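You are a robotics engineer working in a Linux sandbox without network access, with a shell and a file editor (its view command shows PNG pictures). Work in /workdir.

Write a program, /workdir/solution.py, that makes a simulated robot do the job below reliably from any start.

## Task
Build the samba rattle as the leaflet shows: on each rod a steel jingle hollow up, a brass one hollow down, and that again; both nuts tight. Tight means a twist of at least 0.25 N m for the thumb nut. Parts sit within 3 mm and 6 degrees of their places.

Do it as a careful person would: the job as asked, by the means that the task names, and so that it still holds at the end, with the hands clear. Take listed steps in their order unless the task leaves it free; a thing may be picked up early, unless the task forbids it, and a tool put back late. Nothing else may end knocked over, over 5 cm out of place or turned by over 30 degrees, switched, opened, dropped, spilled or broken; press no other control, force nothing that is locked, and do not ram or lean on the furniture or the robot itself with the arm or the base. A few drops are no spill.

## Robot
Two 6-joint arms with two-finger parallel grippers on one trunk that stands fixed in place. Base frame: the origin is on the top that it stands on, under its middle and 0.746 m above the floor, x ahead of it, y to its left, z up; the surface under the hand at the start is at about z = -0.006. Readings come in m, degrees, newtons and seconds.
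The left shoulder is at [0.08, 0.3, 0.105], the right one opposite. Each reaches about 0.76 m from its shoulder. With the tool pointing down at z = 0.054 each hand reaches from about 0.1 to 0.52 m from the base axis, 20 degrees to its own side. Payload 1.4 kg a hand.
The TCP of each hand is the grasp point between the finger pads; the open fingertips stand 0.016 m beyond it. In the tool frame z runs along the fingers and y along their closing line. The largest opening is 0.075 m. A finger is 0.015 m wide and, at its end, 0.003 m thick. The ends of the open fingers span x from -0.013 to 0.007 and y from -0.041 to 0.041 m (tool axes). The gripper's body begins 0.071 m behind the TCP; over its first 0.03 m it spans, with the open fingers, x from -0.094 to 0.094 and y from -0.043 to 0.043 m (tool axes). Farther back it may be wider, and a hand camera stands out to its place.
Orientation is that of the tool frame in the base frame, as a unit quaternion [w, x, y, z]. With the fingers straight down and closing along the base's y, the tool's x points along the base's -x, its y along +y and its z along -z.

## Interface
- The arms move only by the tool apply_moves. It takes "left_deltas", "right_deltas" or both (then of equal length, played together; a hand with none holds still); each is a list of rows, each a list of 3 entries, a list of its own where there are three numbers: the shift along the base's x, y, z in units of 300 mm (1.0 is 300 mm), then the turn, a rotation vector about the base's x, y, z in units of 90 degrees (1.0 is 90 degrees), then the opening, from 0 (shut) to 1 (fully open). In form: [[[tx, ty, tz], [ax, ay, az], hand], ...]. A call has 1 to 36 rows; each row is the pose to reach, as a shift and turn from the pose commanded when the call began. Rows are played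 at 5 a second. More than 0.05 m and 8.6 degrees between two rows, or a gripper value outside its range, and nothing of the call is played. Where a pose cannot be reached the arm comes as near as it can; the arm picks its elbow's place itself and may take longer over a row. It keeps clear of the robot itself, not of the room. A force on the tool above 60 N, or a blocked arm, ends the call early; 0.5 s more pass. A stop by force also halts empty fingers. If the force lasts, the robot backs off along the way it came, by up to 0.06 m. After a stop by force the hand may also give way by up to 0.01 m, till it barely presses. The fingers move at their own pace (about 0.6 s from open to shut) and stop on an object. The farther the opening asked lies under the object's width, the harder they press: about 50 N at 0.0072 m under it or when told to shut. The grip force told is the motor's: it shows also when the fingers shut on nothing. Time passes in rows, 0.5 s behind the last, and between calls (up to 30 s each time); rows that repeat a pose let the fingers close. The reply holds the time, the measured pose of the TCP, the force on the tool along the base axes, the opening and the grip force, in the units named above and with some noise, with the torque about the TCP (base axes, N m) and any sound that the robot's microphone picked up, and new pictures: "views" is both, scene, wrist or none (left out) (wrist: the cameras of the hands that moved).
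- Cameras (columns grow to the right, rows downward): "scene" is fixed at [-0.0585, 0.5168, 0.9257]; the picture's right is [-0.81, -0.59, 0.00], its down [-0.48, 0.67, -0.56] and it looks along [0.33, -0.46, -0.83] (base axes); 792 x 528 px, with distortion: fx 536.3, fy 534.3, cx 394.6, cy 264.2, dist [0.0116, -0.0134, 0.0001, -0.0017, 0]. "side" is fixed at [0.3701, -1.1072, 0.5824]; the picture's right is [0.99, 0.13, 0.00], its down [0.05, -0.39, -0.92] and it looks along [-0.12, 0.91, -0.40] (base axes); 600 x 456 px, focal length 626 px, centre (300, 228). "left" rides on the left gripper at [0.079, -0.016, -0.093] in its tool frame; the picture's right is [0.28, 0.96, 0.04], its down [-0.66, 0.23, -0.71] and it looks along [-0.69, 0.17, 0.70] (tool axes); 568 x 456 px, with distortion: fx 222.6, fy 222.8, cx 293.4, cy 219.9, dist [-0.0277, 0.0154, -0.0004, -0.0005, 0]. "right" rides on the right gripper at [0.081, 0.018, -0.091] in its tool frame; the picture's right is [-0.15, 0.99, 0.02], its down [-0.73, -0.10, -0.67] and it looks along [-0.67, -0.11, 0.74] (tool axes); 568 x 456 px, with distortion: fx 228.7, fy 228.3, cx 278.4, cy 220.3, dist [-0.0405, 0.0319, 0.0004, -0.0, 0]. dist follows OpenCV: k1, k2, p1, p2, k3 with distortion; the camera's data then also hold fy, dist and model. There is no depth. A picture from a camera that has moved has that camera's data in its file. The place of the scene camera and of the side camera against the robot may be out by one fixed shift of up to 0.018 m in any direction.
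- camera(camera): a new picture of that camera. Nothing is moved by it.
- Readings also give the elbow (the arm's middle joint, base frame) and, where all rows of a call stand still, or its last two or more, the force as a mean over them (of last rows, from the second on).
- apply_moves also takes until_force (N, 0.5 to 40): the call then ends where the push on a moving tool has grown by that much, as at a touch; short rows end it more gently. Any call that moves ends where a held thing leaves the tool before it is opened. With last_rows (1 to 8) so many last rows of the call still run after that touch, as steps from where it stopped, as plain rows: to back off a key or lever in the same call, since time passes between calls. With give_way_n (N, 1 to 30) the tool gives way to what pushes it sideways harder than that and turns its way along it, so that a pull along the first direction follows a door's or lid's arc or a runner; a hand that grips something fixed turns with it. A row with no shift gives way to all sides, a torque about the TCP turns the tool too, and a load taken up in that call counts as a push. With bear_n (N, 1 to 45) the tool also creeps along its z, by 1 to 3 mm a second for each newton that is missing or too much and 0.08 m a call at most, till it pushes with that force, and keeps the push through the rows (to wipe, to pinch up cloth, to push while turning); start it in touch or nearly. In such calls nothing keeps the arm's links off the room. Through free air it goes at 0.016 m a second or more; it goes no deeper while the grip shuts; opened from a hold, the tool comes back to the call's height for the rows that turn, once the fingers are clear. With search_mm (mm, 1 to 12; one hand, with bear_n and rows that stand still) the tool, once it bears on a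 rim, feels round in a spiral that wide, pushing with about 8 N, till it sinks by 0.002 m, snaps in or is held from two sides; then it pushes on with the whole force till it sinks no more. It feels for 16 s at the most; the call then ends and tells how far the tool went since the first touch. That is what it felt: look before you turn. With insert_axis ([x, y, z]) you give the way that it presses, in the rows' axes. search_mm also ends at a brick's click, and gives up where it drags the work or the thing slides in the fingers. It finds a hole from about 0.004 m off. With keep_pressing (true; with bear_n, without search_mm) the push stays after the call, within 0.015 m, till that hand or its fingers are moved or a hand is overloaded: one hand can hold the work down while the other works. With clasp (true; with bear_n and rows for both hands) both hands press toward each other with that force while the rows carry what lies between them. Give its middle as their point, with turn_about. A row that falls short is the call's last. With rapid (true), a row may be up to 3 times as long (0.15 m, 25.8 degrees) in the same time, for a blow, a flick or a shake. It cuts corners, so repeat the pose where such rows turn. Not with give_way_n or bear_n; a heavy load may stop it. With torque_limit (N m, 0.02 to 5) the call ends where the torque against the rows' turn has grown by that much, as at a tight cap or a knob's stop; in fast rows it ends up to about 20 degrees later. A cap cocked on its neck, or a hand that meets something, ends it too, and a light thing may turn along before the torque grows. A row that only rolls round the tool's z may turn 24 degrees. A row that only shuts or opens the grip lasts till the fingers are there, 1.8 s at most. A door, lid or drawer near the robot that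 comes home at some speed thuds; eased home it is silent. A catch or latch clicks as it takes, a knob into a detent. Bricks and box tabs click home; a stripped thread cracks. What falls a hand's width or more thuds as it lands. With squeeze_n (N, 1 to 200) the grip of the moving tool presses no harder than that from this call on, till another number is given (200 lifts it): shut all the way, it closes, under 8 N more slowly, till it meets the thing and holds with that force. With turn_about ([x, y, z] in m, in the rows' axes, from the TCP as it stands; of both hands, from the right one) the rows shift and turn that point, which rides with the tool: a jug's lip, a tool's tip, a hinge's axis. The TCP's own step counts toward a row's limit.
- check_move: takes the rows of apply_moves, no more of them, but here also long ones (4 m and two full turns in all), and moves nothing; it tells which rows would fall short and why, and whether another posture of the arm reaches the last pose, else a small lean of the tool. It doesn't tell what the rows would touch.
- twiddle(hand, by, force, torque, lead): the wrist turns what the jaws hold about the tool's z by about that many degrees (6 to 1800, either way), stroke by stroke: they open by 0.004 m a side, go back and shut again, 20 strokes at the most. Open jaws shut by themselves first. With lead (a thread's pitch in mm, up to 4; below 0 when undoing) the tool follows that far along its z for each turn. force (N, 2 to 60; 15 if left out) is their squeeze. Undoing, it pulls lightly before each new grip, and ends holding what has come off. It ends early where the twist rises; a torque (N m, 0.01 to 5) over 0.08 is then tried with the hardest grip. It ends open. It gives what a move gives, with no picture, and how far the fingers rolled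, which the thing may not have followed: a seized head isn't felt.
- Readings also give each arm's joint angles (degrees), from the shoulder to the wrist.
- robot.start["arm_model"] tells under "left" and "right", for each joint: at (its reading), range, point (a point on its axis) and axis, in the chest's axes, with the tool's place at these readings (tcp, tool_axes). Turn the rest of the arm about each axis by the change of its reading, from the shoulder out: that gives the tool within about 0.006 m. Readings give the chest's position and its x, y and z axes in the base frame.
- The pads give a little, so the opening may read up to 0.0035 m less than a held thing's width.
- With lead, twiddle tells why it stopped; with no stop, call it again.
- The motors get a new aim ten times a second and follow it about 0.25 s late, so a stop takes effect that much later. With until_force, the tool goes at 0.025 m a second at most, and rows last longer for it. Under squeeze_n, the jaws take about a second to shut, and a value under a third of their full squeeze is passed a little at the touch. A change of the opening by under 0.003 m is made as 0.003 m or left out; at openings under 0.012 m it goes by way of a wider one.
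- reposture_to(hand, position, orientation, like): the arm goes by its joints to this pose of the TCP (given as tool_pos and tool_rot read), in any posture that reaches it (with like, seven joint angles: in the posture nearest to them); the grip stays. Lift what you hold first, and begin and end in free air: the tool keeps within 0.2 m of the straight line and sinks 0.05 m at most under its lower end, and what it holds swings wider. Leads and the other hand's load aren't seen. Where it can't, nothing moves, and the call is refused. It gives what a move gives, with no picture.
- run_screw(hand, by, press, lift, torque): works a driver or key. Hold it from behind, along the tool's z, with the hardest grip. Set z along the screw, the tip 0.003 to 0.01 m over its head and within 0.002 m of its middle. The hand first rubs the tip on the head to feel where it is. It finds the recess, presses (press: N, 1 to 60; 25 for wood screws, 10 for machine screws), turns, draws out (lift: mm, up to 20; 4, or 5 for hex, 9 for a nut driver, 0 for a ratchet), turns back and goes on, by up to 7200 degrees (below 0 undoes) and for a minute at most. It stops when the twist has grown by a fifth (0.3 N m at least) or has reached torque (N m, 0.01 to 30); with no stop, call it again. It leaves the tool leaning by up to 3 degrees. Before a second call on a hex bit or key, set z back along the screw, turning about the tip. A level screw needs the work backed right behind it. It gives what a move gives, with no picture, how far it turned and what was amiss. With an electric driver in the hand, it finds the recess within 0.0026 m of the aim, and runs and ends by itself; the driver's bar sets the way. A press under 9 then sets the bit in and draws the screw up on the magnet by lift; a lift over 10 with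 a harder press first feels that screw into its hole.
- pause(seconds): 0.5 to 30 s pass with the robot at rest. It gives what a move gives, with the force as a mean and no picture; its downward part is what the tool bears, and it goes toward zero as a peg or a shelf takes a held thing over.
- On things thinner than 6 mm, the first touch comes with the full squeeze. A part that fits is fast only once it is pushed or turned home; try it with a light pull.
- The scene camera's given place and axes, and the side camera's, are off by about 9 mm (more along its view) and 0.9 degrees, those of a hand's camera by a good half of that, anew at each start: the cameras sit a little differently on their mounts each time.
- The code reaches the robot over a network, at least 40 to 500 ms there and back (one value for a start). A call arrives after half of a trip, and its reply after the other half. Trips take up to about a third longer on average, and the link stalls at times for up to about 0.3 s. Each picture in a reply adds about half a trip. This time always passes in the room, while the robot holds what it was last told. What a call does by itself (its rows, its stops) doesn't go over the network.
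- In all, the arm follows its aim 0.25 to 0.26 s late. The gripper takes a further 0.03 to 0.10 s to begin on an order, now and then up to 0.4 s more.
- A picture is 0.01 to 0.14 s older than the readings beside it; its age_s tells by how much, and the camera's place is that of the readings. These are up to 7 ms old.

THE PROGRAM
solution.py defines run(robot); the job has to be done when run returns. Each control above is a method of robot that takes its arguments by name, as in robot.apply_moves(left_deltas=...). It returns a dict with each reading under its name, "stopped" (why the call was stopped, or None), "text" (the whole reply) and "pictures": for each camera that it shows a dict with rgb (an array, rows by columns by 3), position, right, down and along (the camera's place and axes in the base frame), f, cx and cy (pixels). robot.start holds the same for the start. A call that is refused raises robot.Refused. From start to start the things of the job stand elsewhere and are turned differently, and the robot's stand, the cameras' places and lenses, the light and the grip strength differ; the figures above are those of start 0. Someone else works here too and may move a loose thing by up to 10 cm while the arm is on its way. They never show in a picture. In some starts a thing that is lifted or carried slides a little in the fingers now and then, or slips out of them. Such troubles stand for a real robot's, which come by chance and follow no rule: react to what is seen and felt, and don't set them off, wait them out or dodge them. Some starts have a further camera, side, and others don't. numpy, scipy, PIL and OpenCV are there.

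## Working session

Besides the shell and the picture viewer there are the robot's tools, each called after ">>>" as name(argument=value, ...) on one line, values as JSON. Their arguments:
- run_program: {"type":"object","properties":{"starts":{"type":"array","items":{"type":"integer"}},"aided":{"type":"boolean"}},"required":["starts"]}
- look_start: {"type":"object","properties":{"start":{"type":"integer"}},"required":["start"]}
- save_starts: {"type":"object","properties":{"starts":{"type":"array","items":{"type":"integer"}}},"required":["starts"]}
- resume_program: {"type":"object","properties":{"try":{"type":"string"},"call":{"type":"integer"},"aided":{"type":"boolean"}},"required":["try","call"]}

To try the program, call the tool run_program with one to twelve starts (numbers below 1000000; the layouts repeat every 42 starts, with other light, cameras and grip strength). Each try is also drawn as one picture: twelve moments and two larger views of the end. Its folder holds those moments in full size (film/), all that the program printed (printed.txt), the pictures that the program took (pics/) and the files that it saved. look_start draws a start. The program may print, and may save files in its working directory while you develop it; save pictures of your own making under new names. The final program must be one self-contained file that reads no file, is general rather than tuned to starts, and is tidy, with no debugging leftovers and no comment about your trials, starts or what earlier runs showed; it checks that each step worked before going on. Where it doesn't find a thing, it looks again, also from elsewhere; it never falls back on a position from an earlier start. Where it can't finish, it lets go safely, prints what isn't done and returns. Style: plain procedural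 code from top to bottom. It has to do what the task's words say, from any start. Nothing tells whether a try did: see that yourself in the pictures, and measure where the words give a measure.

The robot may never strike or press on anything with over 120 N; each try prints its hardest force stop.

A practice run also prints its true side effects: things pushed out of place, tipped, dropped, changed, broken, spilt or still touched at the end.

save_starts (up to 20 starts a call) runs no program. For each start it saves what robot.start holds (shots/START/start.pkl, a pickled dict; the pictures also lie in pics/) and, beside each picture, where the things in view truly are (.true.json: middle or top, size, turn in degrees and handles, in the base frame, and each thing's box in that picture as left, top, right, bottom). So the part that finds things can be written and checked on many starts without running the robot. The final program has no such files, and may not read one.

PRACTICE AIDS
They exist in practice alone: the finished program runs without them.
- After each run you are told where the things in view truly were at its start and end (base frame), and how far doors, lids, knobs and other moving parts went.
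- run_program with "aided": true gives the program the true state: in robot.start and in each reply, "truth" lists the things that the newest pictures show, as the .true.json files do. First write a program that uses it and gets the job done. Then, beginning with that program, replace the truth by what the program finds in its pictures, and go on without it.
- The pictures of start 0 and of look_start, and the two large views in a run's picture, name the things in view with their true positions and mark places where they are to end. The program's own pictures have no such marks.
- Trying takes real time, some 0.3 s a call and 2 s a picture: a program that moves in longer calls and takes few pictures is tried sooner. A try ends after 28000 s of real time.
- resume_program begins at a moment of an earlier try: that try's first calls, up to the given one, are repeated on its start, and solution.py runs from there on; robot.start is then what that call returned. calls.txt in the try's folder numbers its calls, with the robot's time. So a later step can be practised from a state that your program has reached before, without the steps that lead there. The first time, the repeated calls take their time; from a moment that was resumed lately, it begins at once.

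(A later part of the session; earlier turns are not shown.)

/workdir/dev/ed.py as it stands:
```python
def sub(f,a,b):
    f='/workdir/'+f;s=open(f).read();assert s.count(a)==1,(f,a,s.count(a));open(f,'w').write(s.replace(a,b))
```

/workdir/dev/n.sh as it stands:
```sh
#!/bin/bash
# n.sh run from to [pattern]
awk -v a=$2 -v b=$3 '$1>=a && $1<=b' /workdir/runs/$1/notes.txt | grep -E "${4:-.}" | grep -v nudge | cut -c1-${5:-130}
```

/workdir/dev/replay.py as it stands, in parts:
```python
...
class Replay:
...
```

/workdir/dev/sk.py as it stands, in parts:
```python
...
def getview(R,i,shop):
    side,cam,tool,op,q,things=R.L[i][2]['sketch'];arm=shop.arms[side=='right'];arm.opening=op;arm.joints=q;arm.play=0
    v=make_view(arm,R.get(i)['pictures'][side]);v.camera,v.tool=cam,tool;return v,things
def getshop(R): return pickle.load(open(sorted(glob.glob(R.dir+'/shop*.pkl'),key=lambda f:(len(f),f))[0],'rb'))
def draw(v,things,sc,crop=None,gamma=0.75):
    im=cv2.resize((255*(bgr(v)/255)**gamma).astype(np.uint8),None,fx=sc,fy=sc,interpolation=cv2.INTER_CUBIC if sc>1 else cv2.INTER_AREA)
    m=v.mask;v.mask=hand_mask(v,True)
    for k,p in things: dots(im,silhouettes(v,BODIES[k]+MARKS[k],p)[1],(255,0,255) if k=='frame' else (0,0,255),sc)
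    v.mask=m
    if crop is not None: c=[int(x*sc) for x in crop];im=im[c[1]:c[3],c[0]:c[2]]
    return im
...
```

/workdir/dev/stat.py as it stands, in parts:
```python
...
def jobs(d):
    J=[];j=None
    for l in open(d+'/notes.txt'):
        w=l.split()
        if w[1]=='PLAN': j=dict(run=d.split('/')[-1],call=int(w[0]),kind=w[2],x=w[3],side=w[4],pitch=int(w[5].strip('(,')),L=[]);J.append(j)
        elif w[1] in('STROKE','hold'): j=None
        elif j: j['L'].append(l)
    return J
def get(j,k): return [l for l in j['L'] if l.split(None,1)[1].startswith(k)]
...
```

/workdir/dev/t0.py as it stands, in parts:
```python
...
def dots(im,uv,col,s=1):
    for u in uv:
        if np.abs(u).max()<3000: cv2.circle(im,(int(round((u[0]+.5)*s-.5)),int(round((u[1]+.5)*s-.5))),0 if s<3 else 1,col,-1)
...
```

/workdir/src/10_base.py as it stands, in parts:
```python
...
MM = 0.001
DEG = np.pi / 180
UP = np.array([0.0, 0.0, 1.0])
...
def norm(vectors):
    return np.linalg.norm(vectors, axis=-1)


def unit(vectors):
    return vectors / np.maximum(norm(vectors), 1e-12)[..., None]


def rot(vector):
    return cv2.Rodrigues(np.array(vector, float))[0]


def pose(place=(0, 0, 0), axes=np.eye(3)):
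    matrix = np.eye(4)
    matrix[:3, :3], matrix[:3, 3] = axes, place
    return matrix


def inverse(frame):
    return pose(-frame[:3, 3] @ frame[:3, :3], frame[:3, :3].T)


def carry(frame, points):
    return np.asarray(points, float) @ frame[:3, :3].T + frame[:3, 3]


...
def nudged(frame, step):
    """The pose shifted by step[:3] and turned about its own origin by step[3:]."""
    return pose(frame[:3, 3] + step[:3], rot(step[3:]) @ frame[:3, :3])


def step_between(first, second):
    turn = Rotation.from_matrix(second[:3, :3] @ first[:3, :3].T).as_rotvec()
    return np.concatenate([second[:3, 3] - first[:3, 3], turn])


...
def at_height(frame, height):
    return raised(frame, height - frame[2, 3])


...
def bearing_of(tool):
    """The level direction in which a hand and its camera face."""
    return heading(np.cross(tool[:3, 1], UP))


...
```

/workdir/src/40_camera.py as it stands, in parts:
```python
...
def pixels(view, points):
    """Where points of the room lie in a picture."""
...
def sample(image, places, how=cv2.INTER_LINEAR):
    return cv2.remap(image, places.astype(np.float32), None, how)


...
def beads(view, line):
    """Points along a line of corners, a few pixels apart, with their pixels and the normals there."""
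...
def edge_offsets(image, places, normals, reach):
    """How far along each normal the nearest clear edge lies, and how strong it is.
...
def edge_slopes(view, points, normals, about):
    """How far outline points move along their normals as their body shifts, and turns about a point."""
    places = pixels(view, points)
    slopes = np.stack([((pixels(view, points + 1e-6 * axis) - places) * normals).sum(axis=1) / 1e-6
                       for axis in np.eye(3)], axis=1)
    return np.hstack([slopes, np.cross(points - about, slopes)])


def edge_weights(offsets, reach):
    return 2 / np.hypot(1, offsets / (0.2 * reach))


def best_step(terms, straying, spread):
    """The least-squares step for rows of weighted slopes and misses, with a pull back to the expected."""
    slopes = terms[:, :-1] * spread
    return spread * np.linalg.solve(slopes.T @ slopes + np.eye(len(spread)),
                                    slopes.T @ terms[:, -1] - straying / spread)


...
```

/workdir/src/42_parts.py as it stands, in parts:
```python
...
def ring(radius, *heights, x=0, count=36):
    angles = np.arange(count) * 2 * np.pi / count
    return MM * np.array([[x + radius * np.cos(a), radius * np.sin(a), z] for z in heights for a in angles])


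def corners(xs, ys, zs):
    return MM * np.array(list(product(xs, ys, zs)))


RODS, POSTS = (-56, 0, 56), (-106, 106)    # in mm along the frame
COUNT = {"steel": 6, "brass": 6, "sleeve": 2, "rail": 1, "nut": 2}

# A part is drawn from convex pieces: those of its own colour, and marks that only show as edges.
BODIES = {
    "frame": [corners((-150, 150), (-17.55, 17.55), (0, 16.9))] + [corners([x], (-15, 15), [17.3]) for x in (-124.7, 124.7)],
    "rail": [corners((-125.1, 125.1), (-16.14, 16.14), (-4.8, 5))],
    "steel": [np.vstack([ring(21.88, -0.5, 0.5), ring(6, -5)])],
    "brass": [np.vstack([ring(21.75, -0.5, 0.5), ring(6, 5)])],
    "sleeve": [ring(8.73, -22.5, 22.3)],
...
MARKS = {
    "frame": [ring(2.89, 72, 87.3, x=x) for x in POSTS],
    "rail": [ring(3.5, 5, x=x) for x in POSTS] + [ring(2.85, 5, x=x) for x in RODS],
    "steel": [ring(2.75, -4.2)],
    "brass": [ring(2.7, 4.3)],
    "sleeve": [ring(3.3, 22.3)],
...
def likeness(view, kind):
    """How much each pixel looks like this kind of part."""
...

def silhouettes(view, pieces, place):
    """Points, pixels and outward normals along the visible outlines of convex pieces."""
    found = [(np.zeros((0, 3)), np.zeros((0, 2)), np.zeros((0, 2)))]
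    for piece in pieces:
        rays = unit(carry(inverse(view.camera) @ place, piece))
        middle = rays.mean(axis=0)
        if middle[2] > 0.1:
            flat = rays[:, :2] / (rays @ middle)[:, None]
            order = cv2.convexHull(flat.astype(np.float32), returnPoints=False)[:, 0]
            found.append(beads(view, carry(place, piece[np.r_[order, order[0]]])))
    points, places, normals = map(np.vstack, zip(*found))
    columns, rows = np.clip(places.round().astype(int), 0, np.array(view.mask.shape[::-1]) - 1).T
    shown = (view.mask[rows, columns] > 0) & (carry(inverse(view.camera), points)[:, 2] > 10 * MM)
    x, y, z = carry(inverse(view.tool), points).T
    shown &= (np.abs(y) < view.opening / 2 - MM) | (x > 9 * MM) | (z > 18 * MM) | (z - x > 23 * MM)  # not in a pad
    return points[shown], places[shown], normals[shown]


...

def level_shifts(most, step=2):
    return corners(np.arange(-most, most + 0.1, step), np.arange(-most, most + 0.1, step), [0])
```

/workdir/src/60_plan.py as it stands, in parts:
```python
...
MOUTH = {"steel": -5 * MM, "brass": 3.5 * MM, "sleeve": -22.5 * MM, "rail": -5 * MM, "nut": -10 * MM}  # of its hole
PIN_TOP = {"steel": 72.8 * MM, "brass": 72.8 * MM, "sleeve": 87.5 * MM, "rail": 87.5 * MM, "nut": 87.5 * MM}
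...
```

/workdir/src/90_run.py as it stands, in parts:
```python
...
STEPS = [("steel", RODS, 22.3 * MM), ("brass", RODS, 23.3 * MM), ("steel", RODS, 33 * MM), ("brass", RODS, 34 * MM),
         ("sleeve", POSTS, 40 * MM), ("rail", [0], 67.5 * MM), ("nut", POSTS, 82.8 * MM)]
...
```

View /tmp/a.png

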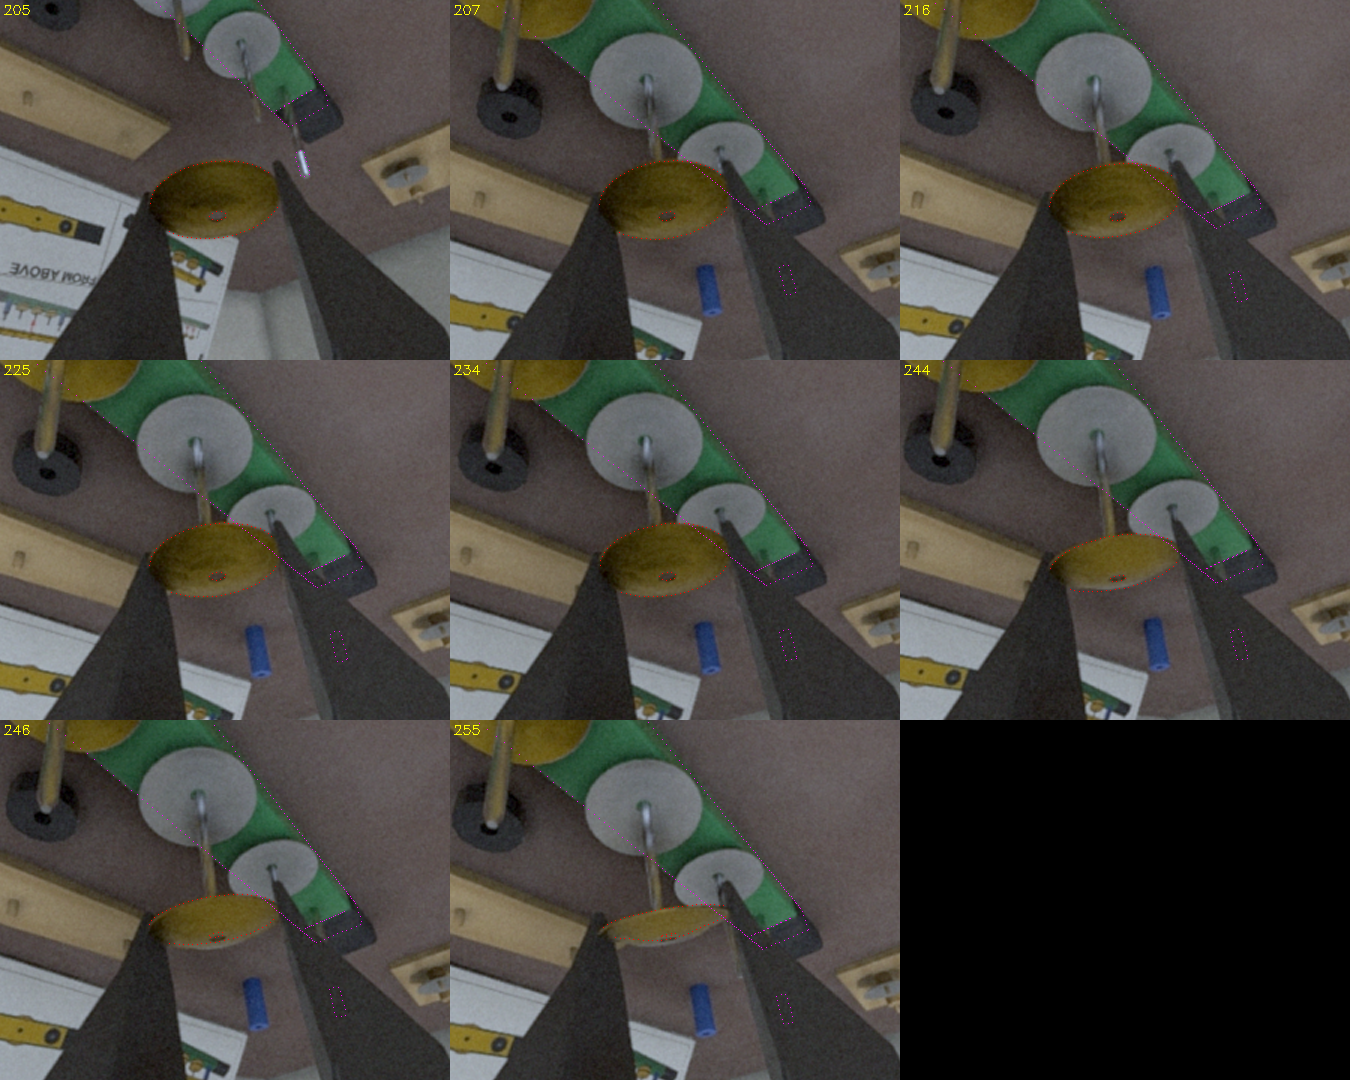

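```bash
cd /workdir && cat src/45_rough.py src/47_fine.py dev/t0.py dev/replay.py; dev/n.sh 015_start5 1204 2000 "STROKE|hold|TROU|frame|on pin|!!" | tail -40
```

```text
# ---------------------------------------------------------------- the table from above

CELL = 2 * MM
MAP = np.stack(np.meshgrid(np.arange(-0.2, 0.9, CELL), np.arange(-0.9, 1.0, CELL), [0.0]), axis=-1)[:, :, 0]


def from_above(view, height, *images):
    """Images of a view, as they fall on the cells of the map at this height."""
    places = pixels(view, MAP + UP * height)
    return [sample(image, places) for image in images]


def rough_calibration(arm, views):
    """Find the joints' offsets from marks that show in several pictures."""
    sift = cv2.SIFT_create(contrastThreshold=0.012)
    seen = []
    for view in views:
        grey, mask = from_above(view, 10 * MM, view.image.mean(axis=2).clip(0, 255).astype(np.uint8), view.mask)
        spots = sift.detect(grey, cv2.erode(mask, np.ones((9, 9), np.uint8)))
        spots = {spot.pt: cv2.KeyPoint(*spot.pt, spot.size, 0, 0, spot.octave) for spot in spots if spot.size < 8}
        spots, looks = sift.compute(grey, list(spots.values()))
        points = np.array([(*spot.pt, 0) for spot in spots]).reshape(-1, 3) * CELL + MAP[0, 0] + UP * 10 * MM
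        seen.append((points, looks, unit(carry(inverse(view.camera), points))))
    pairs = []
    for (i, (points, looks, rays)), (j, (others, other_looks, other_rays)) in combinations(enumerate(seen), 2):
        if min(len(points), len(others)) > 2:
            for best, second in cv2.BFMatcher().knnMatch(looks, other_looks, 2):
                a, b = best.queryIdx, best.trainIdx
                if best.distance < min(200, 0.8 * second.distance) and norm(points[a] - others[b]) < 70 * MM:
                    pairs.append((i, j, rays[a], other_rays[b]))
    first, second, first_rays, second_rays = map(np.array, zip(*pairs))

    def misses(change):
        errors = ERROR_MEAN + np.r_[change, np.zeros(12)] * ERROR_SPREAD
        cameras = np.array([true_pose(arm, view.joints, errors) @ arm.mount for view in views])
        a = np.einsum("nij,nj->ni", cameras[first, :3, :3], first_rays)
        b = np.einsum("nij,nj->ni", cameras[second, :3, :3], second_rays)
        base = cameras[second, :3, 3] - cameras[first, :3, 3]
        across_a, across_b = np.cross(base, a), np.cross(base, b)
        apart = 250 * (across_a * b).sum(axis=1) / (np.hypot(norm(across_a), norm(across_b)) + 1e-9)
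        return np.r_[np.sign(apart) * np.sqrt(np.log1p((apart / slack) ** 2)) * 0.5, change]

    change = np.zeros(6)
    for slack in (8, 3, 1):
        change = least_squares(misses, change).x
    arm.errors = ERROR_MEAN + np.r_[change, np.zeros(12)] * ERROR_SPREAD
    start = views[0].joints
    arm.errors[6:9] = chain(arm, start)[0][:3, 3] + UP * 5 * MM - true_pose(arm, start)[:3, 3]
    for view in views:
        place_view(view)
    arm.dbg = len(first), np.percentile(np.abs(misses(change)) * 2, [25, 50, 75])  # dev


def blended(views, height, image_of):
    """One map from many views, each cell mostly from the views nearest to it."""
    total, weights = 0, 1e-9
    for view in views:
        image, mask = from_above(view, height, image_of(view), view.mask)
        weight = mask / norm(MAP - view.camera[:3, 3]) ** 6
        total, weights = total + image * weight, weights + weight
    return np.where(weights > 1e-9, total / weights, np.nan).astype(np.float32)


def candidates(views, kind, region=True):
    """Likely poses for parts of a kind, the likeliest first: where the map has their colour and shape."""
    if kind in ("frame", "rail"):
        rim = np.vstack([corners(np.linspace(-118, 118, 10), (-17, 17), [0]), corners((-125, 125), (-8, 0, 8), [0])])
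        outward = np.where(np.abs(rim) >= [125 * MM, 17 * MM, 1], np.sign(rim), 0)
        turns = np.arange(0, 180, 2) * DEG
    else:
        rim = ring(BODIES[kind][0][0, 0] / MM, 0, count=16)
        outward, turns = unit(rim), [0]
    level = blended(views, max(STORED_AT[kind], 12 * MM), lambda view: likeness(view, kind))
    plain = np.nan_to_num(level, nan=np.nanmedian(level))
    cells = np.flatnonzero((cv2.morphologyEx(plain, cv2.MORPH_GRADIENT, np.ones((25, 25))) > 0.3) & region)
    scores, headings = np.zeros(level.size), np.zeros(level.size)
    for turn in turns:
        inner, outer = [np.round((rim + side * outward) @ rot(-UP * turn) / CELL).astype(int) @ [1, level.shape[1], 0]
                        for side in (-5 * MM, 7 * MM)]
        score = np.mean([np.nan_to_num(level.take(cells + a, mode="clip") - level.take(cells + b, mode="clip"),
                                       nan=0.1).clip(-0.5, 0.5) for a, b in zip(inner, outer)], axis=0) * 2
        better = score > scores[cells]
        scores[cells[better]], headings[cells[better]] = score[better], turn
    scores = cv2.GaussianBlur(scores.reshape(level.shape), (0, 0), 0.8).ravel()
    places, found = MAP.reshape(-1, 3), []
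    while scores.max() > 0.4 and len(found) < 12:
        best = scores.argmax()
        found.append(pose(places[best] + UP * STORED_AT[kind], rot(UP * headings[best])))
        found[-1][3, 0] = scores[best] * 1e-12  # dev
        scores[norm(places - places[best]) < max(1.5 * norm(rim).max(), 20 * MM)] = 0
    return found


def fine_calibration(arms, views):
    """Fit the arms' errors, together with the places of the larger parts, to those parts' edges."""
    kinds, guesses = zip(*[(kind, place) for kind, count in (("frame", 1), ("rail", 1), ("steel", 6), ("brass", 6))
                           for place in candidates(views, kind)[:count]])
    places, expected = list(guesses), [arm.errors for arm in arms]
    spread = np.concatenate([ERROR_SPREAD] * 2 + [
        leeway(10, 0.1, 0.05, 3) if kind == "frame" else leeway(10, 0.5, 1, 3) for kind in kinds])
    for reach in (12, 9, 6, 4, 3, 3, 2, 2):
        rows = []
        for view in views:
            arm, column = view.arm, 18 * (view.arm is arms[1])
            twists = np.array([step_between(view.tool, true_pose(arm, view.joints, arm.errors + 1e-6 * one)) / 1e-6
                               for one in np.eye(18)])
            for index, (kind, place) in enumerate(zip(kinds, places)):
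                if norm(place[:3, 3] - view.camera[:3, 3]) < 0.48:
                    terms = edge_terms(view, kind, place, reach)[0] * 0.4
                    shifts = twists[:, :3] + np.cross(twists[:, 3:], place[:3, 3] - view.tool[:3, 3])
                    row = np.zeros((len(terms), len(spread) + 1))
                    row[:, column:column + 18] = -terms[:, :6] @ np.c_[shifts, twists[:, 3:]].T
                    row[:, 36 + 6 * index:42 + 6 * index], row[:, -1] = terms[:, :6], terms[:, 6]
                    rows.append(row)
        straying = [arm.errors - errors for arm, errors in zip(arms, expected)] + list(map(step_between, guesses, places))
        step = best_step(np.vstack(rows), np.concatenate(straying), spread)
        for arm, change in zip(arms, step[:36].reshape(2, 18)):
            arm.errors = arm.errors + change
        places = list(map(nudged, places, step[36:].reshape(-1, 6)))
        for view in views:
            place_view(view)
    arms[0].dbg = kinds, guesses, places, np.vstack(rows)[:, -1]  # dev
import sys,time;sys.path.insert(0,'/workdir/dev')
from replay import *
exec(source())
STARTS=(3,12,14,21,22,24,26,29,33,37)
def load(s,run=None):
    R=Replay(run or f'007_start{s}');arms=[make_arm(R,h) for h in('left','right')];V={}
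    for a in arms:
        V[a.side]=[make_view(a,R.start['pictures'][a.side])]
        for i in range(1,len(R.L)):
            if 'left_tool_pos' not in R.L[i][2]: continue
            take_readings(a,R.L[i][2])
            if a.side in R.L[i][2]['pictures'] and a.joints[0]>-25*DEG: V[a.side].append(make_view(a,R.get(i)['pictures'][a.side]))
    T={}
    for _,_,r in R.L:
        for t in r.get('truth',[]): T[t['name'],tuple(np.round(t['centre'],2))]=t
    return R,arms,V,list(T.values())
def bgr(v): return np.clip(v.image[...,::-1],0,255).astype(np.uint8).copy()
def dots(im,uv,col,s=1):
    for u in uv:
        if np.abs(u).max()<3000: cv2.circle(im,(int(round((u[0]+.5)*s-.5)),int(round((u[1]+.5)*s-.5))),0 if s<3 else 1,col,-1)
def loadc(s,name='rough'):
    R,arms,V,T=load(s)
    for a,x in zip(arms,pickle.load(open(f'/workdir/dev/cache/{name}{s}.pkl','rb'))):
        a.errors,a.mount,a.balance=x
        for v in V[a.side]:
            v.image=v.image*a.balance;place_view(v);v.mask=hand_mask(v)
    return R,arms,V,T
NUTS={3:[(99,159),(193,149)],12:[(614-360,313),(657-360,354)],14:[(818-720,301),(920-720,228)],21:[(1172-1080,281),(1319-1080,271)],22:[(1622-1440,191),(1662-1440,189)],
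24:[(96,824-560),(137,880-560)],26:[(560-360,949-560),(534-360,1020-560)],29:[(831-720,803-560),(910-720,806-560)],33:[(1272-1080,762-560),(1295-1080,781-560)],37:[(1647-1440,781-560),(1658-1440,826-560)]}
NUTS={s:[np.array([(x/0.8+50)*CELL,(y/0.8+150)*CELL,0])+MAP[0,0] for x,y in v] for s,v in NUTS.items()}
def note(*a): pass
if os.path.exists('/tmp/a.png'): os.remove('/tmp/a.png')
import pickle,glob,cv2,numpy as np,sys,os
sys.path.insert(0,'/workdir/dev')
from mont import mont
np.set_printoptions(precision=2,suppress=True,linewidth=200)
def source(extra=()):
    return ''.join(open(f).read() for f in sorted(glob.glob('/workdir/src/*.py'))+list(extra))
class End(BaseException): pass
class Replay:
    class Refused(Exception): pass
    def __init__(s,run):
        s.dir=f'/workdir/runs/{run}';s.L=pickle.load(open(s.dir+'/log.pkl','rb'));s.i=0
        for c in('left','right','scene','side'):
            fs=sorted(glob.glob(f'{s.dir}/pics/*_{c}.png'),key=lambda f:int(os.path.basename(f).split('_')[0]))
            ps=[r['pictures'][c] for _,_,r in s.L if c in r['pictures']]
            for p,f in zip(ps[::-1],fs[::-1]):p['file']=f
        s.start=s.get(0)
    def get(s,i):
        r=dict(s.L[i][2]);r['pictures']={c:{**p,'rgb':cv2.imread(p['file'])[...,::-1].copy()} for c,p in r['pictures'].items() if 'file' in p};return r
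    def __getattr__(s,name):
        if name.startswith('__'): raise AttributeError(name)
        def f(**kw):
            if name=='check_move' and (s.i+1>=len(s.L) or s.L[s.i+1][0]!=name): return dict(text='',stopped=None,pictures={})
            s.i+=1
            while s.i<len(s.L) and name!='check_move' and s.L[s.i][0]=='check_move': s.i+=1
            if s.i>=len(s.L) or s.L[s.i][0]!=name: raise End(s.i)
            if 'refused' in s.L[s.i][2]: raise s.Refused(s.L[s.i][2]['refused'])
            return s.get(s.i)
        return f
1321 on pin [ 0.37  1.63  5.18 -0.2   0.15  1.46] 0.85
1330 frame [ 1.17 -0.45  0.17  0.01  0.01  0.31] 0.25
1330 on pin [ 0.53  2.02  4.7  -1.34 -0.64  3.03] 0.88
1338 frame [ 2.49  2.67 -0.1  -0.01  0.04  0.75] 0.24
1338 on pin [-0.43 -0.37  3.98 -0.99 -1.58  3.55] 0.84
1348 frame [ 0.33 -2.3   0.04  0.03 -0.01  0.2 ] 0.27
1348 on pin [0.06 1.82 3.36 0.24 0.02 3.76] 0.88
1357 frame [ 0.17  0.43  0.5  -0.   -0.02 -0.02] 0.22
1357 on pin [-0.12  1.57  2.04  0.37 -0.5  -0.03] 0.83
1367 frame [ 0.6   1.5  -0.12 -0.01 -0.    0.19] 0.27
1367 on pin [-0.47  0.2   1.89 -0.31  0.36  3.99] 0.86
1376 frame [ 0.16  0.76 -0.07  0.01  0.    0.02] 0.24
1376 on pin [-0.91  0.47  0.38  0.53 -0.2   1.78] 0.8
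1387 frame [-0.13 -0.96  0.03 -0.02 -0.02  0.01] 0.24
1387 on pin [-0.62  0.55  0.14 -0.4  -1.38  1.08] 0.85
1395 frame [ 0.44  0.42  0.07 -0.04 -0.01  0.09] 0.23
1395 on pin [-0.73  0.64 -0.5   0.42 -0.76  0.82] 0.86
1405 frame [-0.65  0.26  0.07 -0.02 -0.02 -0.16] 0.23
1405 on pin [-0.65  0.07 -0.74  0.75 -0.9   1.36] 0.78
1440 frame [-4.58 -1.72  0.19 -0.01  0.   -1.52] 0.2
1445 hold [ 2.19 -0.09  0.3  -0.73 -0.38  0.05] [-0.2, -1.2, 8.0]
1445 STROKE 106.0 left True 0 180
1448 frame [ 0.92  2.19 -0.03  0.01  0.01  0.02] 0.11
1448 on pin [ 0.32 -0.7   6.97 -0.02  0.16  2.92] 0.72
1451 frame [-0.94 -2.43  0.    0.01  0.02  0.04] 0.14
1451 on pin [ 0.47  1.32  7.77 -1.62  0.34  2.97] 0.91
1461 frame [ 1.68  0.84 -0.03 -0.   -0.01  0.64] 0.14
1461 on pin [ 0.35  0.87  6.89 -0.79  0.18  2.71] 0.91
1470 frame [-1.   -0.8  -0.01 -0.   -0.   -0.88] 0.13
1470 on pin [ 0.46  1.94  6.63 -1.56  0.61  2.92] 0.91
1479 frame [ 0.91 -2.21  0.03  0.    0.01  0.76] 0.15
1479 on pin [-0.89  0.54 10.24 -0.61  1.09 -4.89] 0.58
1485 !! apply_moves stopped in row 11 (left hand): the torque grew by the amount asked; the commanded pose is now the measured one
1491 frame [-1.4   0.16  0.05 -0.   -0.   -0.25] 0.15
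1491 on pin [ 0.23 -2.63  2.51  1.05 -0.78  3.15] 0.88
1500 frame [-2.68 -0.11 -0.01  0.    0.   -1.53] 0.18
1500 on pin [ 0.63  1.39  5.58 -0.82  0.6   6.04] 0.91
1511 frame [ 0.36 -1.39  0.03 -0.   -0.01 -0.78] 0.18
1511 on pin [ 0.53  2.42  6.71 -1.89  0.16  3.92] 0.69
1520 frame [ 1.13 -0.35 -0.02 -0.   -0.01 -0.52] 0.05
```

```bash
cd /workdir && cp -r src /tmp/src015 && python3 - <<'E'
s=open('src/42_parts.py').read()
a=s.index('# A part is drawn');b=s.index('STORED_AT')
s=s[:a]+'''# A part is drawn from convex pieces, each with its colour or as a mere mark. Earlier pieces hide later ones.
SHAPES = {
    "frame": [("frame", corners((-150, 150), (-17.55, 17.55), (0, 16.9))), ("frame", corners((-124.7, 124.7), (-40, 40), [17.3]))],
    "rail": [("mark", ring(3.5 if x in POSTS else 2.85, 5, x=x)) for x in RODS + POSTS]
    + [("rail", corners((-125.1, 125.1), (-16.14, 16.14), (-4.8, 5)))],
    "steel": [("mark", ring(2.75, -4.2)), ("steel", np.vstack([ring(21.88, -0.5, 0.5), ring(6, -5)]))],
    "brass": [("mark", ring(2.7, 4.3)), ("brass", np.vstack([ring(21.75, -0.5, 0.5), ring(6, 5)]))],
    "sleeve": [("mark", ring(3.3, 22.3)), ("sleeve", ring(8.73, -22.5, 22.3))],
    "nut": [("mark", ring(3.1, 5.55)), ("nut", ring(12.95, -5.55, 5.55, count=12))]}
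'''+s[b:]
open('/tmp/x.py','w').write(s)
E
python3 dev/sk.py 015_start0 2 4 200,0,380,140 69-80 | head; ls runs/015_start0 | head -30
```

```text
calls.txt
film
film.png
log.pkl
notes.txt
pics
printed.txt
shop139.pkl
shop279.pkl
shop346.pkl
shop414.pkl
shop482.pkl
shop55.pkl
solution.py
```

```bash
cd /workdir && python3 dev/sk.py 015_start0 2 1.3 97-103 255-258; sleep 1
```

```text
(no output)
```

View /tmp/a.png

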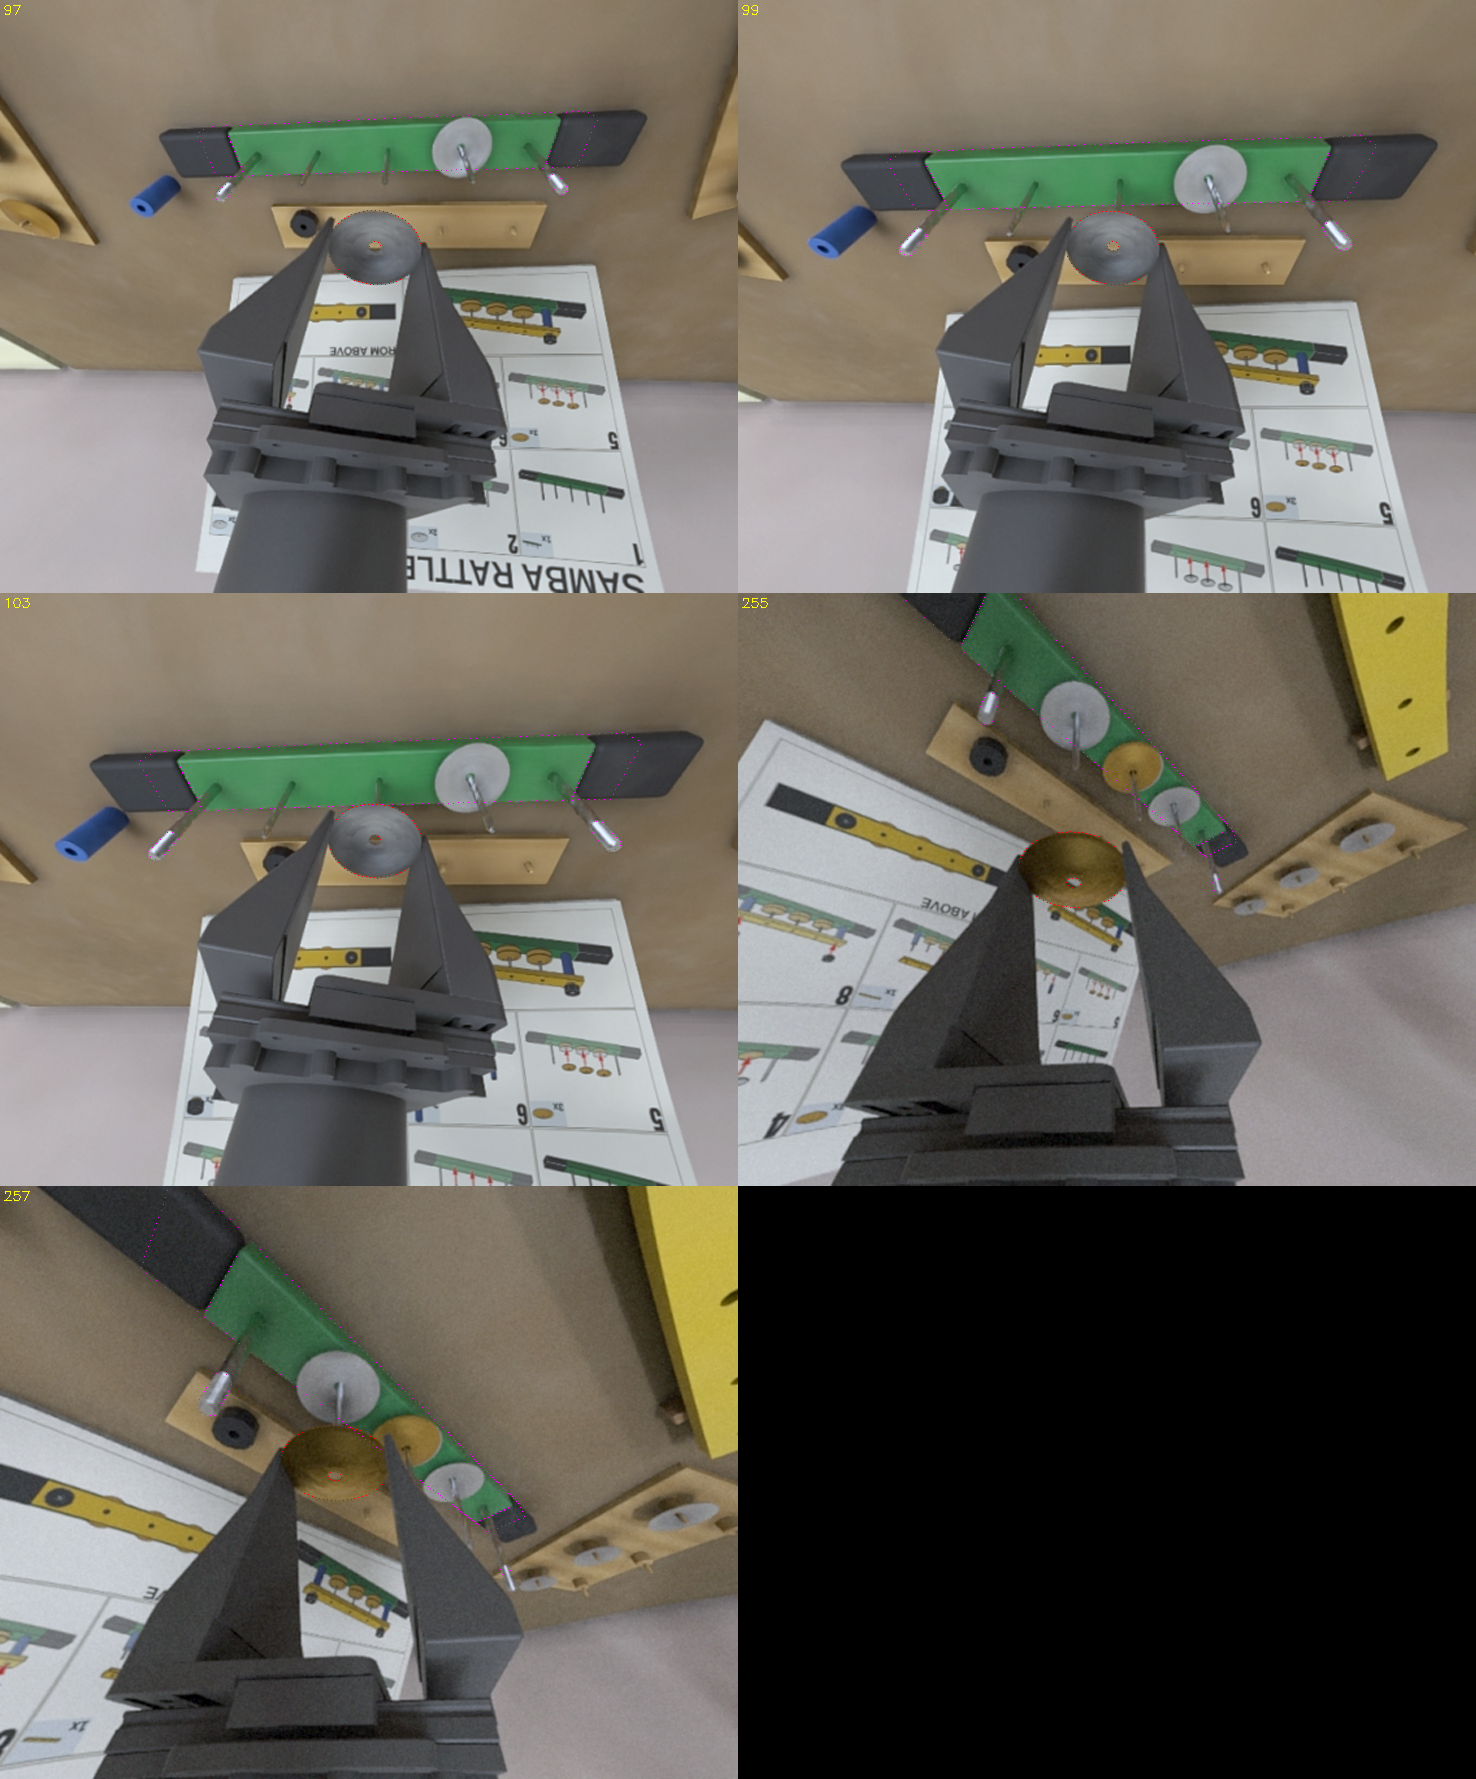

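```bash
cd /workdir && python3 - <<'E'
s=open('src/42_parts.py').read()
a=s.index('# A part is drawn');b=s.index('STORED_AT')
s=s[:a]+'''# A part is drawn from convex pieces, each in its colour or as a mere mark. Earlier pieces hide later ones.
SHAPES = {
    "frame": [("mark", ring(2.89, 72, 87.3, x=x)) for x in POSTS]
    + [("frame", corners([x], (-15, 15), [17.3])) for x in (-124.7, 124.7)]
    + [("frame", corners((-150, 150), (-17.55, 17.55), (0, 16.9)))],
    "rail": [("mark", ring(3.5 if x in POSTS else 2.85, 5, x=x)) for x in RODS + POSTS]
    + [("rail", corners((-125.1, 125.1), (-16.14, 16.14), (-4.8, 5)))],
    "steel": [("mark", ring(2.75, -4.2)), ("steel", np.vstack([ring(21.88, -0.5, 0.5), ring(6, -5)]))],
    "brass": [("mark", ring(2.7, 4.3)), ("brass", np.vstack([ring(21.75, -0.5, 0.5), ring(6, 5)]))],
    "sleeve": [("mark", ring(3.3, 22.3)), ("sleeve", ring(8.73, -22.5, 22.3))],
    "nut": [("mark", ring(3.1, 5.55)), ("nut", ring(12.95, -5.55, 5.55, count=12))]}
'''+s[b:]
a=s.index('def silhouettes');b=s.index('def level_shifts')
s=s[:a]+'''def assembly(built):
    """The shape of the frame with these parts on it."""
    pieces, tops = list(SHAPES["frame"]), {}
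    for part in built:
        tops[part.place[0, 3], part.kind in JINGLES or part.kind] = part
    for part in tops.values():
        pieces.append((part.kind, carry(part.place, SHAPES[part.kind][-1][1])))
    if OPT['rods']:
      for x in RODS:
        foot = max([18] + [part.place[2, 3] / MM + 5 * (part.kind == "brass") for part in built if part.kind in JINGLES and part.place[0, 3] == x * MM])
        pieces.append((OPT['rods'], ring(2, foot, 71.5, x=x, count=12)))
    return sorted(pieces, key=lambda piece: -piece[1][:, 2].max())


def silhouettes(view, shape, place):
    """For each piece that shows: its colour, and points, pixels and outward normals along its outline."""
    found, mask = [], view.mask.copy()
    for colour, piece in shape:
        rays = unit(carry(inverse(view.camera) @ place, piece))
        middle = rays.mean(axis=0)
        if middle[2] > 0.1:
            flat = rays[:, :2] / (rays @ middle)[:, None]
            order = cv2.convexHull(flat.astype(np.float32), returnPoints=False)[:, 0]
            points, places, normals = beads(view, carry(place, piece[np.r_[order, order[0]]]))
            spots = np.clip(places.round(), 0, np.array(mask.shape[::-1]) - 1).astype(np.int32)
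            x, y, z = carry(inverse(view.tool), points).T
            in_pad = (np.abs(y) > view.opening / 2 - MM) & (x < 9 * MM) & (z < 18 * MM) & (z - x < 23 * MM)
            on_handle = np.abs(carry(inverse(place), points)[:, 0]) > 125.5 * MM
            ahead = carry(inverse(view.camera), points)[:, 2] > 10 * MM
            shown = (mask[spots[:, 1], spots[:, 0]] > 0) & ahead & ~in_pad & ~on_handle
            if shown.any():
                if colour != "hide": found.append((colour, points[shown], places[shown], normals[shown]))
                cv2.polylines(cv2.fillPoly(mask, [spots], 0), [spots], True, 0, 5)
    return found


def edge_terms(view, shape, place, reach):
    """Weighted slopes and misses of a shape's edges in a view, and which points of its outline fit."""
    terms, fitting = [np.zeros((0, 7))], [np.zeros(0, bool)]
    for colour, points, places, normals in silhouettes(view, shape, place):
        if colour != "mark" or reach <= 3:
            image = view.image if reach <= 3 else 60 * likeness(view, colour)
            offsets, strength = edge_offsets(image, places, normals, reach)
            clear = strength > (4 if colour == "nut" else 8)
            if colour != "mark":
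                inner, outer = sample(likeness(view, colour), places + (offsets + [[-2], [2]])[..., None] * normals)
                fitting.append(clear & (inner - outer > 0.2) & (np.abs(offsets) < 1))
                clear = clear * np.where(inner - outer > 0.2, 1, 0.7 * (colour in OPT['any'] and reach <= 3))
            weights = edge_weights(offsets, reach) * clear / np.sqrt(1 + len(points) / OPT['sat'])
            terms.append(np.c_[edge_slopes(view, points, normals, place[:3, 3]), offsets] * weights[:, None])
    return np.vstack(terms), np.concatenate(fitting)


def fitted(views, shape, guess, spread):
    """The pose that fits a shape's edges best, and the share of its outline that is borne out.

    The spread tells how far off the guess may be, along and about the shape's own axes.
    """
    place, axes = guess, np.kron(np.eye(2), guess[:3, :3])
    for reach in (3, 3, 3, 2, 2, 2, 2):
        terms, fitting = map(np.concatenate, zip(*[edge_terms(view, shape, place, reach) for view in views]))
        terms[:, :6] = terms[:, :6] @ axes
        place = nudged(place, axes @ best_step(terms, step_between(guess, place) @ axes, spread))
    return place, fitting.sum() / (len(fitting) + 4)


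def leeway(across, up, tilt, turn):
    return np.array([across * MM, across * MM, up * MM, tilt * DEG, tilt * DEG, turn * DEG])


def searched(views, shape, guesses, shifts):
    """Of the guessed poses and their shifts, the one whose outlines lie best on edges in the pictures."""
    results = []
    for guess in guesses:
        score, count = np.zeros(len(shifts)), 4
        for view in views:
            for colour, points, _, normals in silhouettes(view, shape, guess):
                every = len(points) // 80 + 1
                places = pixels(view, points[::every] + shifts[:, None])
                inner, outer = places - 1.7 * normals[::every], places + 1.7 * normals[::every]
                ratio = (sample(view.image, inner) + 10) / (sample(view.image, outer) + 10)
                evidence = norm(np.log(ratio)).clip(0, 0.5) * 0.6
                if colour != "mark":
                    like = likeness(view, colour)
                    evidence += (sample(like, inner) - sample(like, outer)).clip(-0.3, 0.5)
                score += (evidence * sample(view.mask, places)).sum(axis=1)
                count += places.shape[1]
        score = score / count - 0.5 * norm(shifts)
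        results.append((score.max(), pose(shifts[score.argmax()]) @ guess))
    return max(results, key=lambda result: result[0])[1]


'''+s[b:]
s=s.replace('COUNT = {','JINGLES = ("steel", "brass")\nOPT = dict(rods="mark", any=("steel", "nut"), sat=1e9)\nCOUNT = {')
open('src/42_parts.py','w').write(s)
exec(open('dev/ed.py').read())
sub('src/45_rough.py','ring(BODIES[kind][0][0, 0] / MM, 0, count=16)','ring(SHAPES[kind][-1][1][0, 0] / MM, 0, count=16)')
sub('src/47_fine.py','edge_terms(view, kind, place, reach)','edge_terms(view, SHAPES[kind], place, reach)')
sub('dev/sk.py',"for k,p in things: dots(im,silhouettes(v,BODIES[k]+MARKS[k],p)[1],(255,0,255) if k=='frame' else (0,0,255),sc)","""for k,p in things:
        for c,_,uv,_ in silhouettes(v,SHAPES[k] if isinstance(k,str) else assembly(k),p): dots(im,uv,(0,0,255) if isinstance(k,str) and k!='frame' else (255,0,255),sc)""")
E
mv dev/stat.py dev/jobs.py
cat > dev/bench.py <<'E'
__name__='x'
exec(open('/workdir/dev/sk.py').read())
from jobs import jobs,get,vec
np.set_printoptions(precision=2)
def cases(pat):
    for d in sorted(glob.glob('/workdir/runs/'+pat+'*')):
        R=Replay(d.split('/')[-1]);shop=getshop(R);built=[]
        for j in jobs(d):
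            k=j['kind'];x=int(j['x']);n=sum(p.kind==k and p.place[0,3]==x*MM for p in built)
            seat=[s for kk,_,s in STEPS if kk==k][n]
            j.update(R=R,shop=shop,built=list(built),seat=seat,x=x,ok=bool(get(j,'down')))
            yield j
            if get(j,'on pin'): built.append(SimpleNamespace(kind=k,place=pose([x*MM,0,seat])))
def blank(v,k,p):
    o=pixels(v,carry(p,np.clip(SHAPES[k][-1][1],-0.08,0.13)));cv2.fillConvexPoly(v.mask,cv2.convexHull(o.round().astype(np.int32)),0)
E
cat > /tmp/b1.py <<'E'
exec(open('/workdir/dev/bench.py').read())
V={'old':None,'norods':dict(rods=None,sat=1e9),'hide':dict(rods='hide',sat=1e9),'rods':dict(rods='mark',sat=1e9),'hide60':dict(rods='hide',sat=60),'rods60':dict(rods='mark',sat=60),'rods20':dict(rods='mark',sat=20)}
E={k:[] for k in V}
for j in cases('015'):
    if not j['ok'] or j['kind']=='rail': continue
    i=int(get(j,'sunk')[-1].split()[0]);v,th=getview(j['R'],i,j['shop']);held,fr=th[0][1],th[1][1];blank(v,j['kind'],held)
    out=[]
    for n,o in V.items():
        if o is None: p,s=fr,0
        else:
            OPT.update(o);sh=assembly(j['built']);g=searched([v],sh,[at_height(fr,0)],level_shifts(6,1));p,s=fitted([v],sh,g,leeway(2,.5,.1,1))
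        e=(carry(p,[j['x']*MM,0,PIN_TOP[j['kind']]])-carry(held,UP*MOUTH[j['kind']]))@rot(UP*bearing_of(v.tool))/MM
        E[n].append([*e[:2],s,j['pitch']]);out.append(e[0])
    print(j['run'][9:],i,j['kind'],j['pitch'],np.array(out),round(s,2))
for n,e in E.items(): e=np.array(e);print(n,e.mean(0)[:3],e.std(0)[:3],e[e[:,3]>10].mean(0)[:2],e[e[:,3]>10].std(0)[:2])
E
time python3 /tmp/b1.py
```

```text
0 80 steel 0 [ 0.99  0.97  0.97  0.85  0.96  0.86  0.86] 0.83
0 110 steel 0 [ 1.24  1.18  1.17  1.16  1.16  1.16  1.16] 0.86
0 134 steel 0 [ 0.82  0.87  0.88  1.00  0.99  1.04  1.05] 0.79
0 237 brass 12 [ 0.51  1.43  1.42  1.56  1.33  1.52  1.51] 0.69
0 266 brass 6 [ 0.72  0.71  0.72  0.72  0.72  0.71  0.60] 0.63
1 78 steel 0 [ 0.62  0.63  0.63  0.55  0.61  0.55  0.55] 0.77
1 111 steel 0 [-0.02 -0.02 -0.02 -0.01  0.04  0.04  0.08] 0.78
1 139 steel 6 [-0.34  1.38  1.39  0.89  1.43  1.05  1.09] 0.86
1 172 brass 6 [ 0.05  0.14  0.14  0.14  0.16  0.15  0.16] 0.54
1 198 brass 12 [ 0.31 -0.02 -0.02 -0.07  0.03 -0.06 -0.08] 0.47
1 255 brass 18 [-0.08 -1.29 -1.29 -0.58 -1.06 -0.56 -0.56] 0.48
1 317 steel 0 [ 1.20  1.20  1.20  1.18  1.21  1.19  1.20] 0.77
1 346 steel 0 [ 0.16  0.18  0.18  0.18  0.20  0.20  0.22] 0.68
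1 387 steel 6 [-0.42  0.40  0.40  0.63  0.50  0.67  0.68] 0.79
1 421 brass 6 [-0.18 -0.46 -0.46 -0.47 -0.50 -0.50 -0.50] 0.54
1 467 brass 12 [ 0.60  0.48  0.49  0.64  0.50  0.77  0.81] 0.32
2 88 steel 0 [-0.20  1.66 -0.65 -0.31 -0.31 -0.23 -0.13] 0.89
2 134 steel 0 [ 1.67  1.65  1.65  1.56  1.65  1.59  1.63] 0.76
2 162 steel 0 [ 1.24  1.32  1.32  1.33  1.32  1.33  1.32] 0.63
2 185 brass 12 [ 0.21  0.61  0.61  0.51  0.60  0.52  0.53] 0.58
2 233 brass 0 [ 0.98  1.02  1.02  1.02  1.04  1.05  1.06] 0.7
2 322 brass 18 [ 1.20  0.77  0.58 -0.14  0.75  0.01  0.16] 0.64
2 349 steel 0 [ 1.31  1.08  1.05  1.15  1.02  1.17  1.16] 0.68
2 374 steel 0 [ 0.22 -0.12 -0.12 -0.13 -0.17 -0.15 -0.15] 0.53
2 399 steel 6 [ 1.24  0.58  0.58  0.90  0.66  0.99  1.01] 0.7
2 433 brass 12 [ 0.62  0.27  0.27  0.16  0.28  0.17  0.19] 0.57
2 455 brass 6 [-0.03 -0.42 -0.43 -0.33 -0.53 -0.54 -0.57] 0.46
2 490 brass 18 [ 3.34  1.28  1.27  1.41  1.30  1.50  1.59] 0.38
2 517 sleeve 6 [ 0.84  0.92  0.82  1.05  0.91  1.10  1.16] 0.36
2 553 sleeve 0 [ 1.30  1.11  1.11  1.22  0.89  1.12  1.01] 0.54
3 78 steel 0 [ 0.28  0.32  0.32  0.34  0.35  0.37  0.39] 0.44
3 127 steel 12 [-1.05 -1.02 -1.03  0.50 -0.93  0.52  0.49] 0.66
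3 209 steel 6 [-1.72  1.49  1.49  1.01  1.52  1.04  1.02] 0.47
3 234 brass 0 [ 0.75  0.86  0.86  0.73  0.84  0.80  0.83] 0.71
3 272 brass 6 [ 0.73  0.71  0.70  0.66  0.71  0.65  0.67] 0.57
3 311 brass 0 [ 1.50  1.15  1.13  1.51  1.17  1.50  1.48] 0.57
3 364 steel 0 [ 1.52  1.33  1.33  1.33  1.24  1.24  1.21] 0.48
3 407 steel 6 [-0.63  0.57  0.60  0.98  0.65  1.00  1.03] 0.56
3 455 steel 12 [-0.61  0.43  0.43  0.50  0.42  0.49  0.45] 0.56
3 483 brass 0 [ 1.37  1.53  1.52  1.37  1.45  1.28  1.25] 0.63
3 520 brass 0 [ 0.90  0.76  0.76  0.76  0.75  0.75  0.77] 0.54
3 571 brass 6 [ 2.72  0.59  0.59  0.37  0.50  0.29  0.27] 0.45
3 623 sleeve 6 [ 1.23  1.36  1.36  1.30  1.41  1.29  1.31] 0.47
3 712 sleeve 18 [ 1.51  1.53  1.53  1.15  1.50  1.17  1.19] 0.49
3 1036 nut 12 [ 0.73  0.91  0.91  0.91  0.91  0.91  0.87] 0.57
3 1067 nut 0 [ 0.02  0.78  0.78  0.78  0.54  0.54  0.53] 0.54
4 77 steel 0 [ 0.40  0.39  0.39  0.39  0.39  0.40  0.40] 0.84
4 104 steel 6 [ 1.58  1.49  1.48  1.39  1.47  1.38  1.37] 0.81
4 130 steel 0 [ 0.85 -0.07 -0.06  0.10 -0.00  0.11  0.11] 0.72
4 194 brass 6 [ 0.28 -0.02 -0.02 -0.01 -0.00  0.02  0.06] 0.54
4 239 brass 12 [ 1.61  0.43  0.44  0.46  0.42  0.42  0.49] 0.58
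5 78 steel 0 [ 0.05  0.05  0.05 -0.02  0.05 -0.01 -0.01] 0.81
5 111 steel 0 [ 1.49  1.33  1.32  1.34  1.35  1.33  1.36] 0.86
5 144 steel 6 [-0.32  1.20  1.20  1.02  1.27  1.10  1.12] 0.94
5 178 brass 12 [ 0.50  0.47  0.47  0.49  0.47  0.48  0.48] 0.64
5 646 brass 6 [ 0.91  1.67  1.67  1.61  1.67  1.62  1.62] 0.74
5 690 brass 18 [-0.94 -0.89 -0.87 -0.82 -0.88 -0.84 -0.86] 0.62
5 722 steel 0 [ 2.08  2.03  2.02  1.94  2.04  1.96  1.98] 0.71
5 779 steel 0 [ 1.58  1.52  1.52  1.53  1.53  1.54  1.53] 0.63
5 874 steel 0 [-0.80  0.46  0.46  0.42  0.46  0.42  0.42] 0.37
5 904 brass 0 [ 1.44  1.01  1.01  1.01  0.98  0.98  0.96] 0.46
5 940 brass 6 [ 1.91  0.10  0.10  0.13  0.08  0.11  0.07] 0.61
5 982 brass 12 [ 1.29  1.18  1.18  1.15  1.21  1.19  1.21] 0.65
5 1013 sleeve 0 [ 0.96  0.99  0.97  0.93  1.05  0.99  1.00] 0.67
5 1103 sleeve 12 [ 1.00  0.80  0.78  0.95  1.15  1.05  1.08] 0.56
5 1199 nut 0 [ 0.01 -0.00 -0.00 -0.00 -0.04 -0.04 -0.11] 0.46
5 1272 nut 0 [ 0.69  0.54  0.54  0.54  0.50  0.50  0.43] 0.68
old [ 0.69  0.07  0.00] [ 0.88  0.48  0.00] [ 0.63 -0.05] [ 1.02  0.65]
norods [ 0.71 -0.02  0.63] [ 0.67  0.48  0.13] [ 0.43 -0.09] [ 0.81  0.41]
hide [ 0.67 -0.01  0.64] [ 0.68  0.48  0.14] [ 0.42 -0.10] [ 0.80  0.41]
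rods [ 0.69 -0.04  0.63] [ 0.60  0.44  0.14] [ 0.52 -0.16] [ 0.64  0.36]
hide60 [ 0.68  0.01  0.64] [ 0.66  0.48  0.14] [ 0.47 -0.07] [ 0.77  0.42]
rods60 [ 0.70 -0.02  0.63] [ 0.61  0.44  0.14] [ 0.54 -0.15] [ 0.64  0.36]
rods20 [ 0.71 -0.01  0.62] [ 0.61  0.44  0.14] [ 0.56 -0.16] [ 0.65  0.36]Traceback (most recent call last):
  File "<stdin>", line 112, in <module>
  File "<string>", line 2, in sub
AssertionError: ('/workdir/src/45_rough.py', 'ring(BODIES[kind][0][0, 0] / MM, 0, count=16)', 0)

real	0m21.706s
user	0m21.524s
sys	0m0.180s
```

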